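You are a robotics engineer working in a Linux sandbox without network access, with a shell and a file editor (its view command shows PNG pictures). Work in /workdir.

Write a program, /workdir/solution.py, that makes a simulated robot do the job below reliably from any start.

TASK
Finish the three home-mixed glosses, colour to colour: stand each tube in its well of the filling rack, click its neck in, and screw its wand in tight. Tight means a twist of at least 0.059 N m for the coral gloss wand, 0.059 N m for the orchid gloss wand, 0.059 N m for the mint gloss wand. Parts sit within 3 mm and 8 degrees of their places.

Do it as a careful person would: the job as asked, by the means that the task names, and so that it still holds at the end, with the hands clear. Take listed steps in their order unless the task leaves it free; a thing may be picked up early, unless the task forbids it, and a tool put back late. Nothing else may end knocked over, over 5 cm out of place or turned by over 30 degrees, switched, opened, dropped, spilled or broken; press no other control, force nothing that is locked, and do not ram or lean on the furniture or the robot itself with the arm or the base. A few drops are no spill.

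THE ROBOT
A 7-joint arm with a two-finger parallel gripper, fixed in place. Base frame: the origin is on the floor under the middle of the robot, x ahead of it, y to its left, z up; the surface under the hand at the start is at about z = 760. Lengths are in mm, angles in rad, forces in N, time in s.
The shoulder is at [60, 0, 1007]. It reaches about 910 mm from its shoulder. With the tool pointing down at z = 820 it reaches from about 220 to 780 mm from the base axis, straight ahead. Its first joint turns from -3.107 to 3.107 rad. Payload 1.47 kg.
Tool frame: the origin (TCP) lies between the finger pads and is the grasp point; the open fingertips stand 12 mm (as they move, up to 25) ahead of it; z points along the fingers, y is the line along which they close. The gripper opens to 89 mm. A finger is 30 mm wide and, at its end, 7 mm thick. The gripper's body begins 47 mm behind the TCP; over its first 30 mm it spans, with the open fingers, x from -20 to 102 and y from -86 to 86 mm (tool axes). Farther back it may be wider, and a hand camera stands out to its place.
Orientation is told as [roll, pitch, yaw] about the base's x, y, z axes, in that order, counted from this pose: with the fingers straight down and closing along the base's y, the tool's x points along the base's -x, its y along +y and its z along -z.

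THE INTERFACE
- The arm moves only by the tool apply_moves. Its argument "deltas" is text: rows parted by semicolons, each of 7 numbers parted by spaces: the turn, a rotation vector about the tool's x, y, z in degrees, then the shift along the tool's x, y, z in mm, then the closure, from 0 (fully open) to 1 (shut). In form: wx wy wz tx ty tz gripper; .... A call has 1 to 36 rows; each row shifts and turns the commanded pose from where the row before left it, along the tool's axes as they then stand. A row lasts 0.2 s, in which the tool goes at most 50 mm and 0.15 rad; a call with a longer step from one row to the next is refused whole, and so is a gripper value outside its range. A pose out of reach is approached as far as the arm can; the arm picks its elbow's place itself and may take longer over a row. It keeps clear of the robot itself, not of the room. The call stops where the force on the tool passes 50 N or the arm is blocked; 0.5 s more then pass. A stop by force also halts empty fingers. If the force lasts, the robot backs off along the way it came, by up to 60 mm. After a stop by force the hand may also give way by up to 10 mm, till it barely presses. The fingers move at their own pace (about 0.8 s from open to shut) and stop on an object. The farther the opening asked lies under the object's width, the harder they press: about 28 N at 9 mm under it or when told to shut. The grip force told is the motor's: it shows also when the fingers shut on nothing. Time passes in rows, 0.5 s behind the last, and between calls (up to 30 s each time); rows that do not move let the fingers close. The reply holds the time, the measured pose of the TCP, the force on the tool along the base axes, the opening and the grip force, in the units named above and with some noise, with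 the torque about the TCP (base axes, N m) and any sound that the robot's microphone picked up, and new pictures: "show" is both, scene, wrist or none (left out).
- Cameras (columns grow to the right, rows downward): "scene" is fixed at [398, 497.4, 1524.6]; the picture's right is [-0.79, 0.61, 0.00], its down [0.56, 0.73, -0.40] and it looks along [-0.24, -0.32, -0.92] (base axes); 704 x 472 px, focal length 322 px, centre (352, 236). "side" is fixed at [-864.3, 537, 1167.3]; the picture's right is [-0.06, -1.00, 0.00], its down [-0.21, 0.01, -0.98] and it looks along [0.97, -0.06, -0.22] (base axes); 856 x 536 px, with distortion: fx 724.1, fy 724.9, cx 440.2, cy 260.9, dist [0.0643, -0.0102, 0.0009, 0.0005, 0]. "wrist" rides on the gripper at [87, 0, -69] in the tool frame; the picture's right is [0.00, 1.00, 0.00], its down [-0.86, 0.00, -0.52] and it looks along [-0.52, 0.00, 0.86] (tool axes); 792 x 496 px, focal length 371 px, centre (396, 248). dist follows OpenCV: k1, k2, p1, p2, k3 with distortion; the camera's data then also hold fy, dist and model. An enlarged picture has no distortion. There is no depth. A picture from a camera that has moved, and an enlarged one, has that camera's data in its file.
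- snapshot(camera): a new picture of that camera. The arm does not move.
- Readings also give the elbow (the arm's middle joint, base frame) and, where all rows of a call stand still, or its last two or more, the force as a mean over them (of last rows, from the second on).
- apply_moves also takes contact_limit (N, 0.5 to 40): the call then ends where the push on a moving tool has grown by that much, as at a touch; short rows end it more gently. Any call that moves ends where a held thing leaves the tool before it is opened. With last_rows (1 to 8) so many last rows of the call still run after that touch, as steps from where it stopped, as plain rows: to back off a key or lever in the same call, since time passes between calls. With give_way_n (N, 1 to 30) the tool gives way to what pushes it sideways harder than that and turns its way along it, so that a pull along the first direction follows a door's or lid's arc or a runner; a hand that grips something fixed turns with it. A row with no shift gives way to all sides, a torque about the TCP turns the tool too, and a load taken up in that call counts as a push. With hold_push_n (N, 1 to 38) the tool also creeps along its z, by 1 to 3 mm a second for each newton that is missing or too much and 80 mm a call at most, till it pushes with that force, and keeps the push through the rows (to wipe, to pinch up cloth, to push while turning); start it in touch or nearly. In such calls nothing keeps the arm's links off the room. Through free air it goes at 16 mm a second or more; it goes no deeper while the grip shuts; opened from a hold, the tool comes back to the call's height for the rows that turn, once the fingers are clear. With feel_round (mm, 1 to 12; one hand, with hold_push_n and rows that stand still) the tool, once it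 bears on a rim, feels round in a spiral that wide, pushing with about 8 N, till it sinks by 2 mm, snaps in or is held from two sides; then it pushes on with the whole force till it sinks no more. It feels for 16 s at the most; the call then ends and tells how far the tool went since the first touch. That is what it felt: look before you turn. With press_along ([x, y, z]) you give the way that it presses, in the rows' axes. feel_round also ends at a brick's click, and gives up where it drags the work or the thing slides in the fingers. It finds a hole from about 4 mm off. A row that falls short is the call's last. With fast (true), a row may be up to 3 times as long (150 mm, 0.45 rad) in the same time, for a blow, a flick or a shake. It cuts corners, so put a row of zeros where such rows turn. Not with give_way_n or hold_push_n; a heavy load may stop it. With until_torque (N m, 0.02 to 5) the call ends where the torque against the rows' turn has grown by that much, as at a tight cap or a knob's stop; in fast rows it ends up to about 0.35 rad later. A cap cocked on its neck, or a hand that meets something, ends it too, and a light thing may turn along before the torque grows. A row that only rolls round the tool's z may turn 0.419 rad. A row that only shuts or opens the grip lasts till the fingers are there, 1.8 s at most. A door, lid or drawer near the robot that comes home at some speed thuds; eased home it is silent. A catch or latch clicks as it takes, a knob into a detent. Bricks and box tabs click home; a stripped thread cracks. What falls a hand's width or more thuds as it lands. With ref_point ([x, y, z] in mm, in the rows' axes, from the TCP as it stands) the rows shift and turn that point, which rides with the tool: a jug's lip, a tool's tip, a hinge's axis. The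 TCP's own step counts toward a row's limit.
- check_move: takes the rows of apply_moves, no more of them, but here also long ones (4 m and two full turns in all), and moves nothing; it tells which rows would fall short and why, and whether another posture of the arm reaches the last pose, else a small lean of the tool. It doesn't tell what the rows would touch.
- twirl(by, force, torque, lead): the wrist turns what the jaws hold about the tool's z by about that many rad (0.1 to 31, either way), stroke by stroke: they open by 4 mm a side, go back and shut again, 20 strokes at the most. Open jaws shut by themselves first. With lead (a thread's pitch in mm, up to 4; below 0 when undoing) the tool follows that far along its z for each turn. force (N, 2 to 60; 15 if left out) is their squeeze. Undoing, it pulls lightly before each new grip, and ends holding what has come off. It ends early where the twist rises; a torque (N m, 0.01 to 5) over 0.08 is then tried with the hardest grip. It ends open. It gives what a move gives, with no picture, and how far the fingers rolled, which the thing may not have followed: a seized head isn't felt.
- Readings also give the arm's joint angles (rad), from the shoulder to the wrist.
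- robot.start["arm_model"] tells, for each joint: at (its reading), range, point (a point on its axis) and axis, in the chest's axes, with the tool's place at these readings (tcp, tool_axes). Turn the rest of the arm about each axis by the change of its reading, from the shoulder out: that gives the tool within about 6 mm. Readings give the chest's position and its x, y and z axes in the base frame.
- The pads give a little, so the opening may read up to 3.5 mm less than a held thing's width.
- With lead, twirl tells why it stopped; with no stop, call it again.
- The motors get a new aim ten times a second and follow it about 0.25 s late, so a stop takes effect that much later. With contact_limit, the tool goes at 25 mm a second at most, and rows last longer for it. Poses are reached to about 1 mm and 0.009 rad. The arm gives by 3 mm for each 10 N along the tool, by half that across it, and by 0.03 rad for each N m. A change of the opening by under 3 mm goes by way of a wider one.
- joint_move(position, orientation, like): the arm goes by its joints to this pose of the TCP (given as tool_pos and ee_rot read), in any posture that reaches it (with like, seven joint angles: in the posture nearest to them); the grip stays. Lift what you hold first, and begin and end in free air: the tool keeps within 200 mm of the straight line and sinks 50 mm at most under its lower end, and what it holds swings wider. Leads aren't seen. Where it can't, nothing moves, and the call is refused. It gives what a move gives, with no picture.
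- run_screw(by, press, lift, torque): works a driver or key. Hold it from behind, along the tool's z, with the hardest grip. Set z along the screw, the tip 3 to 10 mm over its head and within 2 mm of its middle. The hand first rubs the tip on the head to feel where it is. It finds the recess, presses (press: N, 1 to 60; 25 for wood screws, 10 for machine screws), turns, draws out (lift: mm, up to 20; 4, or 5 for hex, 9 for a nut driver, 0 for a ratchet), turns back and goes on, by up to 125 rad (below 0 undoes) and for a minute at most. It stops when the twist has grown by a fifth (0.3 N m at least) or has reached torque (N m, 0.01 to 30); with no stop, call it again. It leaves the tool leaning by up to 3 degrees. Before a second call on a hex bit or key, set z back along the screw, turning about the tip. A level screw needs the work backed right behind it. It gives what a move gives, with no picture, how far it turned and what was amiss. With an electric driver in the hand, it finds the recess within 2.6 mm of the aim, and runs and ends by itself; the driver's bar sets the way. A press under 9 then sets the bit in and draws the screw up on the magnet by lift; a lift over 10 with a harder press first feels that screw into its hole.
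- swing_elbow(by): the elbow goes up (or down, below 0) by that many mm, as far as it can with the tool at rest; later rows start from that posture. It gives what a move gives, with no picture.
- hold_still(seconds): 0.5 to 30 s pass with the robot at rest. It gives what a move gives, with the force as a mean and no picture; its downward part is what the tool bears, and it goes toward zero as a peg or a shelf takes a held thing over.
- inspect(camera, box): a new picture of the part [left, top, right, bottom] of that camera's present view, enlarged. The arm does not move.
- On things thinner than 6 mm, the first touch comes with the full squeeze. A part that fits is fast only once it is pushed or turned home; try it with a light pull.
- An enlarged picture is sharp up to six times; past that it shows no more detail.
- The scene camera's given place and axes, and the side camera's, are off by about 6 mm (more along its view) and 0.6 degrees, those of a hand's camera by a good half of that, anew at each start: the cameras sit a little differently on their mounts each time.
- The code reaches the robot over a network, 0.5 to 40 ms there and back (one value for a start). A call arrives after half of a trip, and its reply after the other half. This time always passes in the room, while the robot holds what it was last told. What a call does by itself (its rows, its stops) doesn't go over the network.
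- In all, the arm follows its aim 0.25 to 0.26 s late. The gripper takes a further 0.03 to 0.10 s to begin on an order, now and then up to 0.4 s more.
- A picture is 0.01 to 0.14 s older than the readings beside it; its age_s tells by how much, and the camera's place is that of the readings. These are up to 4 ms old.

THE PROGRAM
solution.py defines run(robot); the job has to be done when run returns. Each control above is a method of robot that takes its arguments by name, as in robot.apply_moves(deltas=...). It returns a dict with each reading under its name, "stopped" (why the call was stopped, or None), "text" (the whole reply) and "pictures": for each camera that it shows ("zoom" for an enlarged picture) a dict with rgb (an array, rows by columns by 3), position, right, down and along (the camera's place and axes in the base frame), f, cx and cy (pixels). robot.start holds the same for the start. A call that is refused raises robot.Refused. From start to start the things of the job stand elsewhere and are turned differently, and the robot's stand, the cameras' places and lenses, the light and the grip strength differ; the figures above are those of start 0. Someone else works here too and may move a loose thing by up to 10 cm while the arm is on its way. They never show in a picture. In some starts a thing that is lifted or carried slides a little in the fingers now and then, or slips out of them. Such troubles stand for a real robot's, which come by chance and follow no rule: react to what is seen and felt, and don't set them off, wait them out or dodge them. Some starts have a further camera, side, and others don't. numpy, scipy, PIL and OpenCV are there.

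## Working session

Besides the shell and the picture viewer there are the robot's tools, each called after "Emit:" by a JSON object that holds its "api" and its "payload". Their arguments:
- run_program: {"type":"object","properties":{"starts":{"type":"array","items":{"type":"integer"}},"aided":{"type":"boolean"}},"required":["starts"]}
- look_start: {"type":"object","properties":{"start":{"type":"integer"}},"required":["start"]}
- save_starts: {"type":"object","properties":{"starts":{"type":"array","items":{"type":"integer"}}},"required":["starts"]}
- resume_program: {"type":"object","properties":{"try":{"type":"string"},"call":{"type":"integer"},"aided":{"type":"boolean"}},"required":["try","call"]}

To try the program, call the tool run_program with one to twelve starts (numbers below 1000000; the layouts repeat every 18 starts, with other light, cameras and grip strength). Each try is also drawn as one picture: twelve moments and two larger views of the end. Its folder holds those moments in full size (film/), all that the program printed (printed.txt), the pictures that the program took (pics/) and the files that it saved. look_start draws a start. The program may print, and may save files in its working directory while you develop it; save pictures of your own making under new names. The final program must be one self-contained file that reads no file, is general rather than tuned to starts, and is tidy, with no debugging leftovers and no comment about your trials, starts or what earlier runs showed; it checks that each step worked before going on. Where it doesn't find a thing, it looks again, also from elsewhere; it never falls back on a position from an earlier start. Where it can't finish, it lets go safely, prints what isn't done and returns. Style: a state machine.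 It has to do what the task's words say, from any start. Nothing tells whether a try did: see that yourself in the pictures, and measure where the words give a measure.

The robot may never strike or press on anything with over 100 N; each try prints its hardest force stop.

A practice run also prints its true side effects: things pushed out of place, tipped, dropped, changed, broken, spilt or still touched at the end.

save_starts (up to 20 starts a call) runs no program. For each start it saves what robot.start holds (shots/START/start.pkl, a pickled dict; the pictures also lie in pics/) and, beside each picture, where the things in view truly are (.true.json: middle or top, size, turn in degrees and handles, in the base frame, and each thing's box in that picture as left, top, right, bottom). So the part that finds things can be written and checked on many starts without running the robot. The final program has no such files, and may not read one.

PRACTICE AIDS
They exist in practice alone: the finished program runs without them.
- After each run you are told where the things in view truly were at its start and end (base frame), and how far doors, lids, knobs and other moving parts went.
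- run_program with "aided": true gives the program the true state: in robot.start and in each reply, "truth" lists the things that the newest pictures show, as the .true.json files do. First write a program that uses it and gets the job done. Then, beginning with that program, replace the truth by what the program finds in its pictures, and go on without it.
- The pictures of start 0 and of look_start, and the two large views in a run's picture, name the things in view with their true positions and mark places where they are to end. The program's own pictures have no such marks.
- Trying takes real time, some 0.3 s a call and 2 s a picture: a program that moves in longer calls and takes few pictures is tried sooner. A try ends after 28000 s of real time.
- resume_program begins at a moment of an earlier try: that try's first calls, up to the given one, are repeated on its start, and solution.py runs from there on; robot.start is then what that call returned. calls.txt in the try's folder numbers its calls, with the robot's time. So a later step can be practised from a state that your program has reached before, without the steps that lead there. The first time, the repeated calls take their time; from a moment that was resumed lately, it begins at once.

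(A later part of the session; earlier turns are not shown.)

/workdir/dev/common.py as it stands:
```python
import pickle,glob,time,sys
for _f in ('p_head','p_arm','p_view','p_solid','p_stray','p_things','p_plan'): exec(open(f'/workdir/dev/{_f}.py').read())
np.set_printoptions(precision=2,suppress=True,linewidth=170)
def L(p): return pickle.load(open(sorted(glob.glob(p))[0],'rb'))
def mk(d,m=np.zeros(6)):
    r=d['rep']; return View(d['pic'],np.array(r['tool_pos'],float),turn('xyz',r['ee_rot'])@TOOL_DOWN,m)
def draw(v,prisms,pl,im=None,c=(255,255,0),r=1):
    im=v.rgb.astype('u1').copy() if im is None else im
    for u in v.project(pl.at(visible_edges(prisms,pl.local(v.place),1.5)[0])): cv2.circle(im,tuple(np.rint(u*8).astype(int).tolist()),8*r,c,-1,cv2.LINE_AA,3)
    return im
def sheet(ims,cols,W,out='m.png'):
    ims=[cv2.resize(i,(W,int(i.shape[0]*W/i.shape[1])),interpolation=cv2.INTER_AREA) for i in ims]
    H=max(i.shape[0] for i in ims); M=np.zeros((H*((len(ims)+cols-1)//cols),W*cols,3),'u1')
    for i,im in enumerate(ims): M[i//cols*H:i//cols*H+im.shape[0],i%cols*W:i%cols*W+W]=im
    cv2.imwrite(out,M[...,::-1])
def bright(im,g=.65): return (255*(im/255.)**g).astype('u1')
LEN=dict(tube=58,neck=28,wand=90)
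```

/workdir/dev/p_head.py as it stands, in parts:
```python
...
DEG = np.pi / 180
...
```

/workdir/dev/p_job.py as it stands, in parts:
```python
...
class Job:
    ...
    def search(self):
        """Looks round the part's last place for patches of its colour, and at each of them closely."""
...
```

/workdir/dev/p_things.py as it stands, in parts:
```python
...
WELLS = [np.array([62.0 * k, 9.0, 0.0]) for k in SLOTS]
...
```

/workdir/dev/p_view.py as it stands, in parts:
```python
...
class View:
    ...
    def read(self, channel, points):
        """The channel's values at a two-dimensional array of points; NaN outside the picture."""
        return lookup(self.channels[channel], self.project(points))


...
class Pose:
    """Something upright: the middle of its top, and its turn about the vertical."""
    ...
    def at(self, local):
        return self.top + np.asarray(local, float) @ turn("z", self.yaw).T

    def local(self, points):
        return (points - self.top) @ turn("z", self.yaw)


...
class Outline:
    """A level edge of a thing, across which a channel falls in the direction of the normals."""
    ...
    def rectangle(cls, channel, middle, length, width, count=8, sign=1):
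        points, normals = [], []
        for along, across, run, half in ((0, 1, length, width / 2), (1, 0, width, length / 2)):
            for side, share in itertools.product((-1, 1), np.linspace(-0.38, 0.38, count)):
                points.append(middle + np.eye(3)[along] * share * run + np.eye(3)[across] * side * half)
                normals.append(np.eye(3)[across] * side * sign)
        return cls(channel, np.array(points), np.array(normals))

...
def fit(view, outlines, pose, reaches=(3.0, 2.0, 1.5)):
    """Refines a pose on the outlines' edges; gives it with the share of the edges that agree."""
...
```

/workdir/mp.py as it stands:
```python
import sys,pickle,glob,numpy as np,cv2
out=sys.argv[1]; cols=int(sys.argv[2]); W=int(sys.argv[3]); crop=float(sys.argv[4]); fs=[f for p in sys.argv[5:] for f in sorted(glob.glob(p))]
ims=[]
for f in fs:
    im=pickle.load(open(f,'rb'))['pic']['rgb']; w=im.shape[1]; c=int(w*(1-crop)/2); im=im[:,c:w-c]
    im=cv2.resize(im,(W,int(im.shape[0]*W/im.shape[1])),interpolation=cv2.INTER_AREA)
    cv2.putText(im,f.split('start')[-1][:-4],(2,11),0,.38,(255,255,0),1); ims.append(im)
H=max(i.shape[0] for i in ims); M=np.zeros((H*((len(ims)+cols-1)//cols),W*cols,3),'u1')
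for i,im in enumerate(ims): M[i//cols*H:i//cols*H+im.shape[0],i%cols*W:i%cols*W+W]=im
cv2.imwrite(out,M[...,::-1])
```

Emit:
{"api": "run_program", "payload": {"starts": [5,8,9,12], "aided": true}}

```text
start 5: the program ran to its end; ended at 662 s after 392 calls; force stops 0; side effects: none; picture: runs/015_start5/film.png
truly, at the start (base frame, mm): coral gloss tube middle [321.0, 548.0, 795.0], turned -56.0 degrees; orchid gloss tube middle [353.0, 502.0, 795.0], turned -56.0 degrees; mint gloss tube middle [290.0, 595.0, 795.0], turned -56.0 degrees; coral gloss neck middle [306.0, 470.0, 782.0], turned -56.0 degrees; coral gloss wand middle [557.0, 244.0, 815.0], turned -41.0 degrees; orchid gloss neck middle [243.0, 563.0, 782.0], turned -56.0 degrees; orchid gloss wand middle [640.0, 169.0, 815.0], turned -41.0 degrees; mint gloss neck middle [275.0, 517.0, 782.0], turned -56.0 degrees; mint gloss wand middle [599.0, 206.0, 815.0], turned -41.0 degrees; filling rack middle [463.0, 393.0, 777.0], turned -45.0 degrees; wand block middle [599.0, 206.0, 791.0], turned -42.0 degrees; nude lip gloss middle [668.0, 364.0, 767.0], turned -129.0 degrees; tube board middle [298.0, 532.0, 768.0], turned -56.0 degrees; nude lip gloss wand middle [682.0, 352.0, 767.0], turned -129.0 degrees
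truly, at the end (base frame, mm): coral gloss tube middle [426.0, 443.0, 797.0], turned -48.0 degrees; orchid gloss tube middle [469.0, 399.0, 797.0], turned -48.0 degrees; mint gloss tube middle [513.0, 355.0, 797.0], turned -48.0 degrees; coral gloss neck middle [426.0, 443.0, 832.0], turned -48.0 degrees; coral gloss wand middle [426.0, 443.0, 831.0], turned -47.0 degrees; orchid gloss neck middle [469.0, 399.0, 832.0], turned -49.0 degrees; orchid gloss wand middle [469.0, 399.0, 831.0], turned -48.0 degrees; mint gloss neck middle [513.0, 355.0, 832.0], turned -50.0 degrees; mint gloss wand middle [513.0, 355.0, 831.0], turned -49.0 degrees; filling rack middle [463.0, 393.0, 777.0], turned -45.0 degrees; wand block middle [599.0, 206.0, 791.0], turned -42.0 degrees; nude lip gloss middle [668.0, 364.0, 767.0], turned -129.0 degrees; nude lip gloss wand middle [682.0, 352.0, 767.0], turned -129.0 degrees; slim cherry lipstick middle [647.0, 513.0, 766.0], turned 23.0 degrees; clear lip gloss middle [711.0, 427.0, 767.0], turned -139.0 degrees; coral lip gloss wand middle [730.0, 428.0, 767.0], turned 41.0 degrees
All three glosses are finished.

start 8: the program ran to its end; ended at 1404 s after 744 calls; force stops 0; side effects: none; picture: runs/015_start8/film.png
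truly, at the start (base frame, mm): coral gloss tube middle [286.0, 651.0, 795.0], turned -51.0 degrees; orchid gloss tube middle [322.0, 608.0, 795.0], turned -51.0 degrees; mint gloss tube middle [251.0, 694.0, 795.0], turned -51.0 degrees; coral gloss neck middle [279.0, 572.0, 782.0], turned -51.0 degrees; coral gloss wand middle [605.0, 294.0, 815.0], turned -29.0 degrees; orchid gloss neck middle [207.0, 659.0, 782.0], turned -51.0 degrees; orchid gloss wand middle [702.0, 238.0, 815.0], turned -29.0 degrees; mint gloss neck middle [243.0, 615.0, 782.0], turned -51.0 degrees; mint gloss wand middle [653.0, 266.0, 815.0], turned -29.0 degrees; tube board middle [265.0, 633.0, 768.0], turned -51.0 degrees
truly, at the end (base frame, mm): coral gloss tube middle [426.0, 514.0, 797.0], turned -48.0 degrees; orchid gloss tube middle [469.0, 470.0, 797.0], turned -48.0 degrees; mint gloss tube middle [513.0, 426.0, 797.0], turned -48.0 degrees; coral gloss neck middle [426.0, 514.0, 832.0], turned -48.0 degrees; coral gloss wand middle [426.0, 514.0, 831.0], turned -18.0 degrees; orchid gloss neck middle [469.0, 470.0, 832.0], turned -49.0 degrees; orchid gloss wand middle [469.0, 470.0, 831.0], turned -48.0 degrees; mint gloss neck middle [513.0, 426.0, 832.0], turned -49.0 degrees; mint gloss wand middle [513.0, 426.0, 831.0], turned -47.0 degrees; filling rack middle [463.0, 463.0, 777.0], turned -45.0 degrees; nude lip gloss middle [668.0, 434.0, 767.0], turned -129.0 degrees; wand block middle [653.0, 266.0, 791.0], turned -30.0 degrees; nude lip gloss wand middle [682.0, 422.0, 767.0], turned -129.0 degrees; slim cherry lipstick middle [647.0, 583.0, 766.0], turned 23.0 degrees; clear lip gloss middle [711.0, 497.0, 767.0], turned -139.0 degrees; coral lip gloss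 wand middle [730.0, 499.0, 767.0], turned 41.0 degrees
check, the mint tube: it does not stand in its place
plan, the mint tube: the hand finds no way to move it
plan, the mint tube: the hand finds no way to move it
plan, the mint tube: the hand finds no way to move it
plan, the mint tube: the hand finds no way to move it
insert, the orchid neck: it does not go in
insert, the mint neck: it does not go in
All three glosses are finished.

start 9: the program ran to its end; ended at 932 s after 566 calls; force stops 0; side effects: none; picture: runs/015_start9/film.png
truly, at the start (base frame, mm): coral gloss tube middle [278.0, 453.0, 795.0], turned -63.0 degrees; orchid gloss tube middle [304.0, 403.0, 795.0], turned -63.0 degrees; mint gloss tube middle [252.0, 503.0, 795.0], turned -63.0 degrees; coral gloss neck middle [254.0, 378.0, 782.0], turned -63.0 degrees; coral gloss wand middle [546.0, 121.0, 815.0], turned -18.0 degrees; orchid gloss neck middle [203.0, 477.0, 782.0], turned -63.0 degrees; orchid gloss wand middle [651.0, 84.0, 815.0], turned -18.0 degrees; mint gloss neck middle [228.0, 428.0, 782.0], turned -63.0 degrees; mint gloss wand middle [598.0, 103.0, 815.0], turned -18.0 degrees; tube board middle [253.0, 440.0, 768.0], turned -63.0 degrees; filling rack middle [428.0, 287.0, 777.0], turned -45.0 degrees
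truly, at the end (base frame, mm): coral gloss tube middle [390.0, 337.0, 797.0], turned -48.0 degrees; orchid gloss tube middle [434.0, 293.0, 797.0], turned -47.0 degrees; mint gloss tube middle [478.0, 249.0, 797.0], turned -48.0 degrees; coral gloss neck middle [390.0, 337.0, 832.0], turned -49.0 degrees; coral gloss wand middle [390.0, 337.0, 831.0], turned 42.0 degrees; orchid gloss neck middle [434.0, 293.0, 832.0], turned -140.0 degrees; orchid gloss wand middle [651.0, 84.0, 815.0], turned -18.0 degrees; mint gloss neck middle [478.0, 249.0, 832.0], turned -50.0 degrees; mint gloss wand middle [478.0, 249.0, 831.0], turned 26.0 degrees; filling rack middle [428.0, 287.0, 777.0], turned -45.0 degrees; nude lip gloss middle [632.0, 258.0, 767.0], turned -129.0 degrees; wand block middle [599.0, 102.0, 791.0], turned -19.0 degrees; nude lip gloss wand middle [647.0, 246.0, 767.0], turned -129.0 degrees; slim cherry lipstick middle [612.0, 407.0, 766.0], turned 23.0 degrees; clear lip gloss middle [676.0, 320.0, 767.0], turned -139.0 degrees; coral lip gloss wand middle [694.0, 322.0, 767.0], turned 41.0 degrees
check, the orchid neck: it does not stand in its place
plan, the orchid neck: the hand finds no way to move it
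plan, the orchid neck: the hand finds no way to move it
plan, the orchid neck: the hand finds no way to move it
plan, the orchid neck: the hand finds no way to move it
plan, the orchid neck: the hand finds no way to move it
plan, the orchid neck: the hand finds no way to move it
plan, the orchid neck: the hand finds no way to move it
plan, the orchid neck: the hand finds no way to move it
plan, the orchid neck: the hand finds no way to move it
plan, the orchid neck: the hand finds no way to move it
Not done: the orchid neck, the orchid wand

start 12: the program ran to its end; ended at 1038 s after 634 calls; force stops 0; side effects: none; picture: runs/015_start12/film.png
truly, at the start (base frame, mm): coral gloss tube middle [313.0, 536.0, 795.0], turned -49.0 degrees; orchid gloss tube middle [350.0, 494.0, 795.0], turned -49.0 degrees; mint gloss tube middle [276.0, 578.0, 795.0], turned -49.0 degrees; coral gloss neck middle [307.0, 457.0, 782.0], turned -49.0 degrees; coral gloss wand middle [637.0, 262.0, 815.0], turned -49.0 degrees; orchid gloss neck middle [234.0, 541.0, 782.0], turned -49.0 degrees; orchid gloss wand middle [709.0, 175.0, 815.0], turned -49.0 degrees; mint gloss neck middle [271.0, 499.0, 782.0], turned -49.0 degrees; mint gloss wand middle [673.0, 219.0, 815.0], turned -49.0 degrees; filling rack middle [463.0, 393.0, 777.0], turned -45.0 degrees; wand block middle [673.0, 218.0, 791.0], turned -50.0 degrees
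truly, at the end (base frame, mm): coral gloss tube middle [425.0, 443.0, 797.0], turned -48.0 degrees; orchid gloss tube middle [470.0, 399.0, 797.0], turned -47.0 degrees; mint gloss tube middle [513.0, 355.0, 797.0], turned -48.0 degrees; coral gloss neck middle [425.0, 443.0, 832.0], turned -49.0 degrees; coral gloss wand middle [425.0, 443.0, 831.0], turned -48.0 degrees; orchid gloss neck middle [470.0, 399.0, 832.0], turned -51.0 degrees; orchid gloss wand middle [708.0, 176.0, 815.0], turned -49.0 degrees; mint gloss neck middle [513.0, 355.0, 832.0], turned -50.0 degrees; mint gloss wand middle [513.0, 355.0, 831.0], turned -49.0 degrees; filling rack middle [463.0, 393.0, 777.0], turned -45.0 degrees; nude lip gloss middle [668.0, 364.0, 767.0], turned -129.0 degrees; wand block middle [673.0, 219.0, 791.0], turned -51.0 degrees; nude lip gloss wand middle [682.0, 352.0, 767.0], turned -129.0 degrees; slim cherry lipstick middle [647.0, 513.0, 766.0], turned 23.0 degrees; clear lip gloss middle [711.0, 427.0, 767.0], turned -139.0 degrees; coral lip gloss wand middle [730.0, 428.0, 767.0], turned 41.0 degrees
check, the orchid neck: it does not stand in its place
plan, the orchid neck: the hand finds no way to move it
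plan, the orchid neck: the hand finds no way to move it
plan, the orchid neck: the hand finds no way to move it
plan, the orchid neck: the hand finds no way to move it
plan, the orchid neck: the hand finds no way to move it
plan, the orchid neck: the hand finds no way to move it
plan, the orchid neck: the hand finds no way to move it
plan, the orchid neck: the hand finds no way to move it
plan, the orchid neck: the hand finds no way to move it
plan, the orchid neck: the hand finds no way to move it
insert, the mint neck: it does not go in
Not done: the orchid neck, the orchid wand
```

```bash
cd /workdir; cat > lg.sh <<'E'
#!/bin/bash
# lg.sh log startpattern nlines [width]
grep -v "^    scan" $1 | grep -m1 -A$3 "$2" | sed "s/apply_moves //; s/'contact_limit'/cl/; s/'hold_push_n'/push/; s/'press_along': \[[^]]*\], //; s/'give_way_n'/gw/" | cut -c1-${4:-190}
E
chmod +x lg.sh; ./lg.sh runs/015_start9/log.txt insert_neck_orchid 42; echo; ./lg.sh runs/015_start12/log.txt insert_neck_orchid 22;  echo; ./lg.sh runs/015_start8/log.txt insert_tube_mint 34
```

```text
insert_neck_orchid t 243.4 # 173
    fit (Pose([431.11 288.14 793.99],-48.4), 0.365)  
    see_held None true [434.0, 293.0, 852.0] top 866.0 yaw -137.0 tilt 0 Pl([0.3 0.  7.8],ax[-0.002  0.    -1.   ])
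  #179 {cl: 3} t 249.6 [438.7, 294.4, 861.7] F [-0.4, 0.5, 0.3] op 21.9  stopped in row 4: TOUCH 
  #180 {push: 8, gw: 1} t 252.2 [439.5, 294.6, 861.6] F [-0.1, 0.2, 8.0] op 21.9   
  #182 {cl: 3} t 254.3 [438.0, 293.6, 861.8] F [-0.7, -1.0, 0.6] op 21.9  stopped in row 2: TOUCH 
  #183 {push: 8, gw: 1} t 256.8 [438.8, 294.1, 861.8] F [0.0, 0.7, 8.1] op 21.9   
  #185 {cl: 3} t 258.9 [438.1, 294.2, 861.7] F [0.1, -0.6, 0.8] op 21.9  stopped in row 2: TOUCH 
  #186 {push: 8, gw: 1} t 261.5 [438.5, 295.2, 861.4] F [0.4, 0.2, 7.6] op 21.9   
  #188 {cl: 3} t 263.6 [436.5, 294.8, 861.8] F [-0.1, 0.6, 1.4] op 21.9  stopped in row 2: TOUCH 
  #189 {push: 8, gw: 1} t 266.1 [437.7, 294.9, 861.3] F [0.4, -0.2, 8.5] op 21.9   
  #191 {cl: 3} t 268.3 [435.7, 293.5, 860.4] F [0.2, 1.0, -0.4] op 21.9  stopped in row 3: TOUCH 
  #192 {push: 8, gw: 1} t 270.9 [434.4, 293.0, 854.0] F [-2.4, 0.4, 4.4] op 21.9 snap  
check_neck_orchid t 273.4 # 194
    fit (Pose([433.93 292.64 845.99],-50.1), 1.000)  
    see_upright Pose([433.93 292.64 845.99],-50.1) true [434.0, 293.0, 832.0] top 846.0 yaw -140.0 tilt 0 
  SETBACK it does not stand in its place
regroup_neck_orchid t 276.2 # 197
choose_neck_orchid t 277.3 # 198
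  joint_move [-0.34, -0.438, 0.894, 2.279, 0.541, 0.803, -0.436] -> [0.576, 0.007, 0.08, 1.881, 0.0, 1.253, -0.002]
locate_neck_orchid t 281.1 # 201
    fit (Pose([194.49 468.98 795.99],-77.8), 0.000)  
    see_upright None true [434.0, 293.0, 832.0] top 846.0 yaw -140.0 tilt 0 
    fit (Pose([252.82 439.58 775.99],-62.7), 0.818)  
    find_fixture view  
    fit (Pose([194.23 468.48 795.99],-77.7), 0.000)  
    see_upright None true [434.0, 293.0, 832.0] top 846.0 yaw -140.0 tilt 0 
search_neck_orchid t 291.5 # 211
    fit (Pose([427.64 286.53 793.99],-45.0), 0.867)  
    find_fixture view  
    patches []  
    patches [[505.0, 535.0, 785.0], [738.0, 353.0, 785.0]]  
    patches []  
    see_stray None true [434.0, 293.0, 832.0] top 846.0 yaw -140.0 tilt 0 
    patches [[740.0, 355.0, 785.0]]  
    find_placement (Pl([737.6 339.4 742. ],ax[-0.852 -0.521 -0.046]), 0.372)  
    see_stray Pl([737.6 339.4 742. ],ax[-0.852 -0.521 -0.046]) true [434.0, 293.0, 832.0] top 846.0 yaw -140.0 tilt 0 
plan_neck_orchid t 309.1 # 226
  SETBACK the hand finds no way to move it
regroup_neck_orchid t 309.1 # 226
choose_neck_orchid t 318.0 # 227
locate_neck_orchid t 318.0 # 227
    fit (Pose([194.23 468.48 795.99],-77.7), 0.000)  

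insert_neck_orchid t 219.7 # 161
    fit (Pose([466.79 394.8  794.55],-48.4), 0.354)  
    see_held None true [471.0, 398.0, 852.0] top 866.0 yaw -48.0 tilt 0 Pl([-0.1 -0.   7.1],ax[-0.004  0.    -1.   ])
  #167 {cl: 3} t 225.9 [474.1, 399.7, 861.6] F [-0.6, 0.4, 0.6] op 21.9  stopped in row 4: TOUCH 
  #168 {push: 8, gw: 1} t 228.4 [475.6, 401.2, 861.2] F [-0.9, -0.1, 7.6] op 21.9   
  #170 {cl: 3} t 230.5 [472.9, 399.4, 861.4] F [0.2, 0.7, 1.3] op 21.9  stopped in row 2: TOUCH 
  #171 {push: 8, gw: 1} t 233.1 [473.4, 399.7, 861.1] F [-0.5, -0.2, 7.9] op 21.9   
  #173 {cl: 3} t 235.3 [472.3, 400.0, 861.5] F [0.0, 1.0, 1.3] op 21.9  stopped in row 3: TOUCH 
  #174 {push: 8, gw: 1} t 237.8 [473.3, 401.3, 861.3] F [0.5, 0.0, 6.7] op 21.9   
  #176 {cl: 3} t 239.9 [471.8, 400.2, 861.3] F [-0.4, 0.3, 0.9] op 21.9  stopped in row 3: TOUCH 
  #177 {push: 8, gw: 1} t 242.5 [472.2, 401.1, 861.0] F [0.3, -0.6, 8.2] op 21.9   
  #179 {cl: 3} t 244.3 [470.7, 398.7, 860.5] F [-0.4, 0.0, 1.0] op 21.9  stopped in row 1: TOUCH 
  #180 {push: 8, gw: 1} t 246.8 [471.4, 400.0, 859.1] F [-1.1, 0.3, 7.3] op 21.9   
  #182 {cl: 3} t 249.0 [471.3, 398.5, 857.4] F [-0.2, 2.1, -0.5] op 21.9  stopped in row 3: TOUCH 
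  #183 {push: 8, gw: 1} t 251.5 [470.3, 398.9, 853.7] F [-0.9, 0.7, 7.1] op 21.9 snap  
check_neck_orchid t 254.2 # 185
    fit (Pose([469.42 399.1  846.55],-50.5), 1.000)  
    see_upright Pose([469.42 399.1  846.55],-50.5) true [470.0, 399.0, 832.0] top 846.0 yaw -51.0 tilt 0 
  SETBACK it does not stand in its place
regroup_neck_orchid t 256.9 # 188
choose_neck_orchid t 258.0 # 189
locate_neck_orchid t 258.0 # 189
    fit (Pose([225.67 533.16 796.55],-63.7), 0.000)  

insert_tube_mint t 192.7 # 129
    fit (Pose([463.39 465.28 794.05],-42.7), 0.354)  
    see_held None true [513.0, 426.0, 824.0] top 853.0 yaw -45.0 tilt 1 Pl([-0.5 -0.1 12.3],ax[ 0.22   0.    -0.976])
  #135 {cl: 3} t 199.5 [513.5, 427.4, 863.3] F [-0.2, -0.7, -0.1] op 21.7  stopped in row 4: TOUCH 
  #136 {push: 8, gw: 1} t 202.0 [514.3, 427.9, 863.3] F [-1.0, 0.1, 7.5] op 21.7   
  #138 {cl: 3} t 204.2 [513.6, 426.6, 863.4] F [0.7, -0.6, 1.2] op 21.7  stopped in row 2: TOUCH 
  #139 {push: 8, gw: 1} t 206.7 [512.1, 425.3, 843.6] F [0.3, 0.8, 0.5] op 21.7   
check_tube_mint t 209.0 # 141
    fit (Pose([512.88 425.83 826.05],-46.8), 0.781)  
    see_upright Pose([512.88 425.83 826.05],-46.8) true [513.0, 426.0, 797.0] top 826.0 yaw -44.0 tilt 0 
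  SETBACK it does not stand in its place
regroup_tube_mint t 211.4 # 144
choose_tube_mint t 212.5 # 145
locate_tube_mint t 212.5 # 145
    fit (Pose([242.75 686.13 824.05],-65.5), 0.000)  
    see_upright None true [513.0, 426.0, 797.0] top 826.0 yaw -44.0 tilt 0 
    fit (Pose([264.19 633.02 776.05],-50.8), 1.000)  
    find_fixture view  
    fit (Pose([242.44 686.1  824.05],-65.8), 0.000)  
    see_upright None true [513.0, 426.0, 797.0] top 826.0 yaw -44.0 tilt 0 
search_tube_mint t 221.9 # 154
    fit (Pose([462.89 463.03 794.05],-44.9), 0.900)  
    find_fixture view  
    patches [[513.0, 426.0, 785.0]]  
    patches [[513.0, 426.0, 785.0]]  
    find_placement (Pl([513.  425.8 769.7],ax[ 0.004 -0.003 -1.   ]), 0.443)  
    see_stray Pl([513.  425.8 769.7],ax[ 0.004 -0.003 -1.   ]) true [513.0, 426.0, 797.0] top 826.0 yaw -44.0 tilt 0 
plan_tube_mint t 250.2 # 172
  SETBACK the hand finds no way to move it
regroup_tube_mint t 250.2 # 172
choose_tube_mint t 281.1 # 173
locate_tube_mint t 281.1 # 173
    fit (Pose([242.44 686.1  824.05],-65.8), 0.000)  
    see_upright None true [513.0, 426.0, 797.0] top 826.0 yaw -44.0 tilt 0 
    fit (Pose([263.88 633.07 776.05],-50.6), 1.000)  
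```

```bash
cd /workdir; for s in 5 8 9 12; do grep -A2 "^insert_" runs/015_start$s/log.txt | grep " fit" | sed 's/.*Pose(//' | tr '\n' ';' | cut -c1-700; echo; done; python - <<'E'
import glob,pickle,os
out=[]
for r in ('runs/015_start9','runs/015_start8'):
    for f in sorted(glob.glob(r+'/*_insert_*.pkl')):
        if pickle.load(open(f,'rb'))['pic']['f']<380: out.append(f)
os.system('python mp.py m.png 3 560 1 '+' '.join(out[:12]))
E
```

```text
[463.22 392.9  793.84],-45.0), 0.792)  ;[462.97 392.68 793.84],-44.8), 0.646)  ;[462.76 392.88 793.84],-45.1), 0.458)  ;[462.98 392.3  793.84],-45.1), 0.510)  ;[462.85 392.79 793.84],-44.8), 0.479)  ;[462.87 392.51 793.84],-45.1), 0.427)  ;[463.06 392.38 793.84],-44.9), 0.719)  ;[463.11 392.33 793.84],-44.9), 0.719)  ;[462.81 392.5  793.84],-45.0), 0.583)  ;

[462.93 463.28 794.05],-45.1), 0.677)  ;[462.68 463.54 794.05],-45.0), 0.667)  ;[463.39 465.28 794.05],-42.7), 0.354)  ;[463.03 463.12 794.05],-44.8), 0.552)  ;[469.44 456.91 794.05],-44.9), 0.312)  ;[462.91 463.19 794.05],-45.0), 0.490)  ;[470.08 456.06 794.05],-45.0), 0.302)  ;[462.88 463.45 794.05],-45.2), 0.427)  ;[463.24 463.63 794.05],-44.8), 0.740)  ;[463.05 463.45 794.05],-44.8), 0.615)  ;[463.06 463.85 794.05],-45.0), 0.531)  ;

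[427.55 286.06 793.99],-45.1), 0.760)  ;[427.2  286.51 793.99],-44.8), 0.667)  ;[427.54 286.6  793.99],-44.8), 0.552)  ;[427.47 286.74 793.99],-44.9), 0.573)  ;[431.11 288.14 793.99],-48.4), 0.365)  ;[427.62 286.23 793.99],-45.2), 0.438)  ;[427.58 286.34 793.99],-45.1), 0.760)  ;[427.88 286.38 793.99],-44.9), 0.698)  ;

[462.97 392.69 794.55],-45.0), 0.740)  ;[463.13 392.75 794.55],-45.0), 0.656)  ;[463.3  393.06 794.55],-45.0), 0.448)  ;[463.06 392.68 794.55],-44.9), 0.573)  ;[466.79 394.8  794.55],-48.4), 0.354)  ;[469.17 386.44 794.55],-44.9), 0.302)  ;[462.85 392.72 794.55],-45.1), 0.469)  ;[463.18 392.65 794.55],-44.9), 0.771)  ;[463.1  392.87 794.55],-44.9), 0.729)  ;
```

View /workdir/m.png

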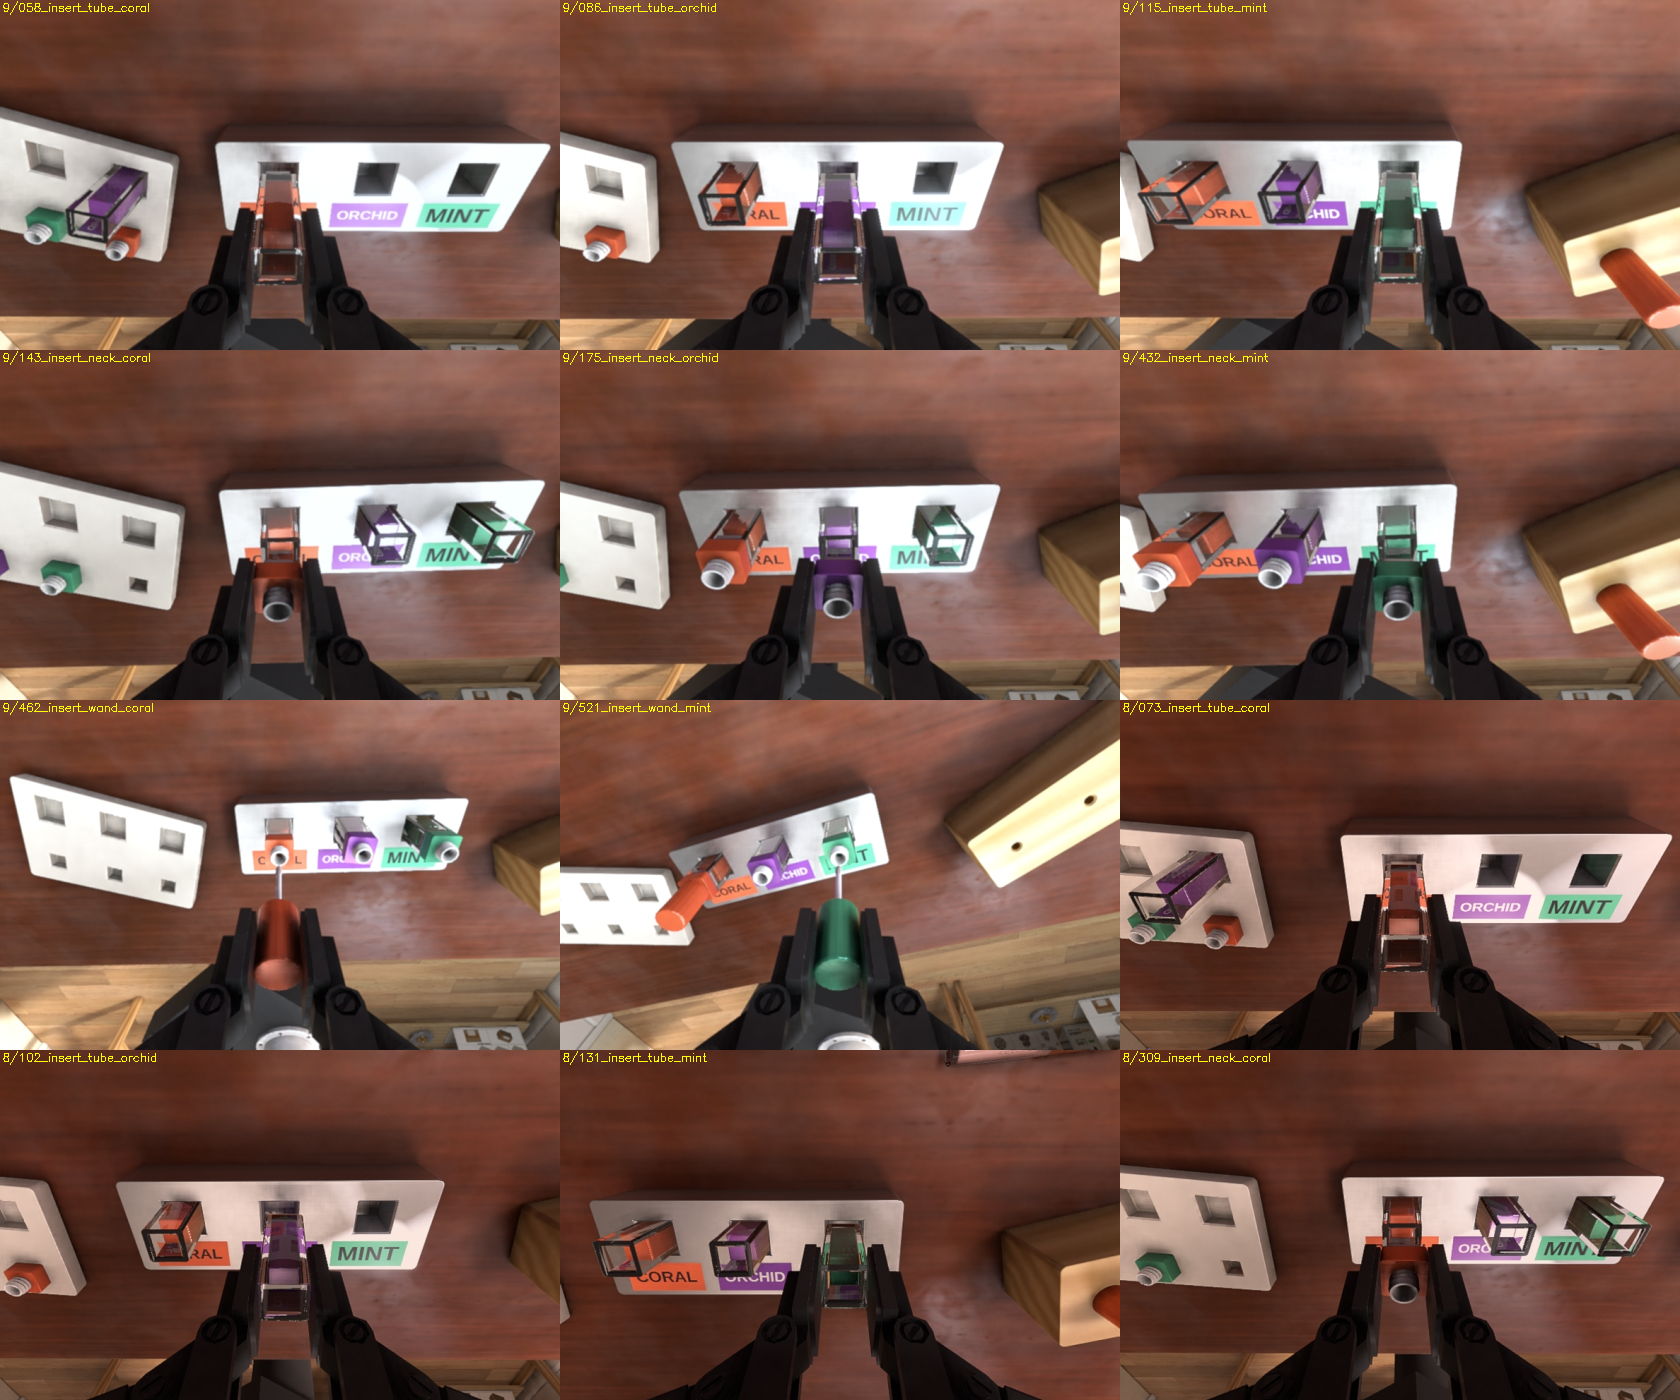

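```bash
cd /workdir; cat > dev/s2.py <<'E'
exec(open('/workdir/dev/common.py').read())
import re
RIM=[Outline.rectangle('white',np.zeros(3),200,70,count=16)]
for r in sorted(glob.glob('runs/015_*')):
    m=re.search(r'calibrate \(\[.*?\], Pose\(\[(.*?)\],(.*?)\)',open(r+'/log.txt').read()); rack=Pose(np.array(m[1].split(),float),float(m[2])*DEG); out=[]
    for f in sorted(glob.glob(r+'/*_insert_*.pkl')):
        d=pickle.load(open(f,'rb'))
        if d['pic']['f']>380: continue
        v=mk(d,d['mount']); p,a=fit(v,RIM,rack,(3.,2.)); l=rack.local(p.top)
        bad=[]
        for s in ([5,0,0],[-5,0,0],[0,5,0],[0,-5,0],[30,0,0],[-62,0,0],[62,0,0],[0,20,0],[0,-20,0]):
            q=Pose(rack.at(s),rack.yaw); p2,a2=fit(v,RIM,q,(3.,2.))
            if np.linalg.norm(p2.at(WELLS)-q.at(WELLS),axis=1).max()<1.2: bad.append(a2)
        out.append('%.2f(%.1f,%.1f)/%.2f'%(a,l[0],l[1],max(bad+[0])))
    print(r[-7:],' '.join(out))
E
export OMP_NUM_THREADS=1; python dev/s2.py; ./lg.sh runs/015_start5/log.txt insert_wand_coral 70 170 | grep -v "fit \|see_up\|^grasp\|^carry\|^plan\|^choose\|^locate\|grip"
```

```text
start12 0.56(-0.1,-0.2)/0.41 0.42(-0.0,-0.2)/0.33 0.59(-0.6,0.2)/0.38 0.66(0.7,-0.1)/0.48 0.58(-0.6,-0.2)/0.30 0.58(-0.3,-0.3)/0.38 0.61(-0.4,-0.2)/0.38 0.73(0.5,-0.0)/0.55 0.72(-0.3,0.1)/0.45
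_start5 0.75(-0.1,0.4)/0.39 0.89(0.1,0.1)/0.50 0.67(-0.5,-0.0)/0.27 0.69(0.5,-0.2)/0.48 0.62(-0.4,0.0)/0.41 0.66(-0.1,-0.1)/0.44 0.89(0.5,-0.2)/0.55 0.91(0.3,-0.1)/0.48 0.72(0.0,-0.2)/0.45
_start8 0.91(-0.0,-0.0)/0.50 0.67(-0.1,-0.2)/0.39 0.58(-0.4,-0.2)/0.36 0.73(0.4,0.0)/0.45 0.61(-0.5,-0.2)/0.39 0.55(-0.5,-0.3)/0.22 0.59(-0.3,-0.3)/0.36 0.52(-0.3,-0.1)/0.00 0.77(0.2,0.3)/0.56 0.80(-0.2,-0.0)/0.53 0.64(-0.1,0.0)/0.38
_start9 0.92(0.3,-0.2)/0.52 0.91(-0.0,-0.2)/0.52 0.69(-0.2,0.0)/0.41 0.67(0.3,0.2)/0.52 0.70(0.0,0.0)/0.45 0.67(0.3,-0.1)/0.39 0.83(0.2,0.0)/0.52 0.84(0.5,0.1)/0.52
insert_wand_coral t 297.5 # 221
    see_held None true [426.0, 442.0, 902.0] top 947.0 yaw -45.0 tilt 0 Pl([ 0.5 -0.  -1.3],ax[ 0.003  0.    -1.   ])
  #227 {cl: 3} t 307.1 [424.5, 441.8, 884.1] F [0.4, 0.5, 1.1] op 20.6  stopped in row 21: TOUCH 
  #229 {cl: 3} t 309.6 [426.5, 442.4, 880.6] F [-0.2, -0.3, -0.1] op 20.6  stopped in row 4: TOUCH 
check_wand_coral t 311.8 # 231
screw_wand_coral t 315.3 # 235
  #237 {cl: 4} t 319.4 [424.6, 442.9, 881.2] F [0.1, 0.2, -0.2] op 37.7   
  #240 twirl {'by': 22, 'lead': 2.0, 'torque': 0.0767} t 375.6 [425.5, 442.1, 877.4] F [0.0, 0.1, -1.0] op 31.4  the twist at the wrist rose to the torque asked for 
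    mean_twist 0.003  
    mean_twist 0.283  
  #267 {cl: 3} t 404.9 [425.6, 442.5, 900.0] F [0.6, 0.3, -0.2] op 0.0  stopped in row 9: TOUCH 
    touch_top -0.403 true [426.0, 443.0, 831.0] top 876.0 yaw -47.0 tilt 0 
  #277 {cl: 4} t 417.4 [640.9, 169.7, 859.1] F [0.4, 0.4, 0.4] op 38.0   
insert_wand_orchid t 425.6 # 282
    see_held None true [470.0, 399.0, 903.0] top 948.0 yaw -45.0 tilt 0 Pl([-1.3  0.  -0.1],ax[ 0.004  0.    -1.   ])
  #288 {cl: 3} t 434.8 [471.8, 400.5, 883.9] F [-1.0, 0.2, 0.8] op 20.9  stopped in row 21: TOUCH 
  #290 {cl: 3} t 437.2 [471.7, 400.0, 884.1] F [-0.6, -0.5, 0.4] op 20.9  stopped in row 4: TOUCH 
  #292 {cl: 3} t 439.7 [471.3, 400.5, 880.4] F [-0.3, 0.4, -0.5] op 20.9  stopped in row 5: TOUCH 
check_wand_orchid t 441.9 # 294
screw_wand_orchid t 445.4 # 298
  #300 {cl: 4} t 449.5 [468.9, 400.7, 881.5] F [0.0, 0.0, -0.7] op 37.4   
  #303 twirl {'by': 22, 'lead': 2.0, 'torque': 0.0767} t 505.5 [469.0, 398.4, 878.6] F [0.4, 0.1, -0.5] op 31.7  the twist at the wrist rose to the torque asked for 
    mean_twist 0.008  
    mean_twist 0.299  
  #330 {cl: 3} t 534.9 [469.4, 398.4, 899.6] F [-0.2, 0.1, 1.1] op 0.1  stopped in row 10: TOUCH 
    touch_top -0.413 true [469.0, 399.0, 831.0] top 876.0 yaw -48.0 tilt 0 
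  #340 {cl: 4} t 547.3 [599.2, 206.1, 858.9] F [1.2, 0.1, -0.2] op 38.2   
insert_wand_mint t 554.1 # 345
    see_held None true [511.0, 356.0, 903.0] top 948.0 yaw -46.0 tilt 0 Pl([-0.3 -0.  -0.5],ax[ 0.002  0.    -1.   ])
  #351 {cl: 3} t 563.9 [513.3, 355.2, 880.1] F [1.0, -0.3, 0.5] op 20.8  stopped in row 22: TOUCH 
check_wand_mint t 566.1 # 353
screw_wand_mint t 569.6 # 357
  #359 {cl: 4} t 573.7 [512.5, 353.8, 880.3] F [0.3, 0.9, 0.2] op 37.8   
  #362 twirl {'by': 22, 'lead': 2.0, 'torque': 0.0767} t 629.7 [513.4, 355.2, 876.5] F [-0.5, -0.4, 0.7] op 32.0  the twist at the wrist rose to the torque asked for 
    mean_twist 0.007  
    mean_twist 0.274  
  #389 {cl: 3} t 659.1 [512.7, 354.8, 899.9] F [-1.0, -0.6, 0.7] op 0.0  stopped in row 9: TOUCH 
    touch_top -0.233 true [513.0, 355.0, 831.0] top 876.0 yaw -49.0 tilt 0 
park t 661.0 # 391
```

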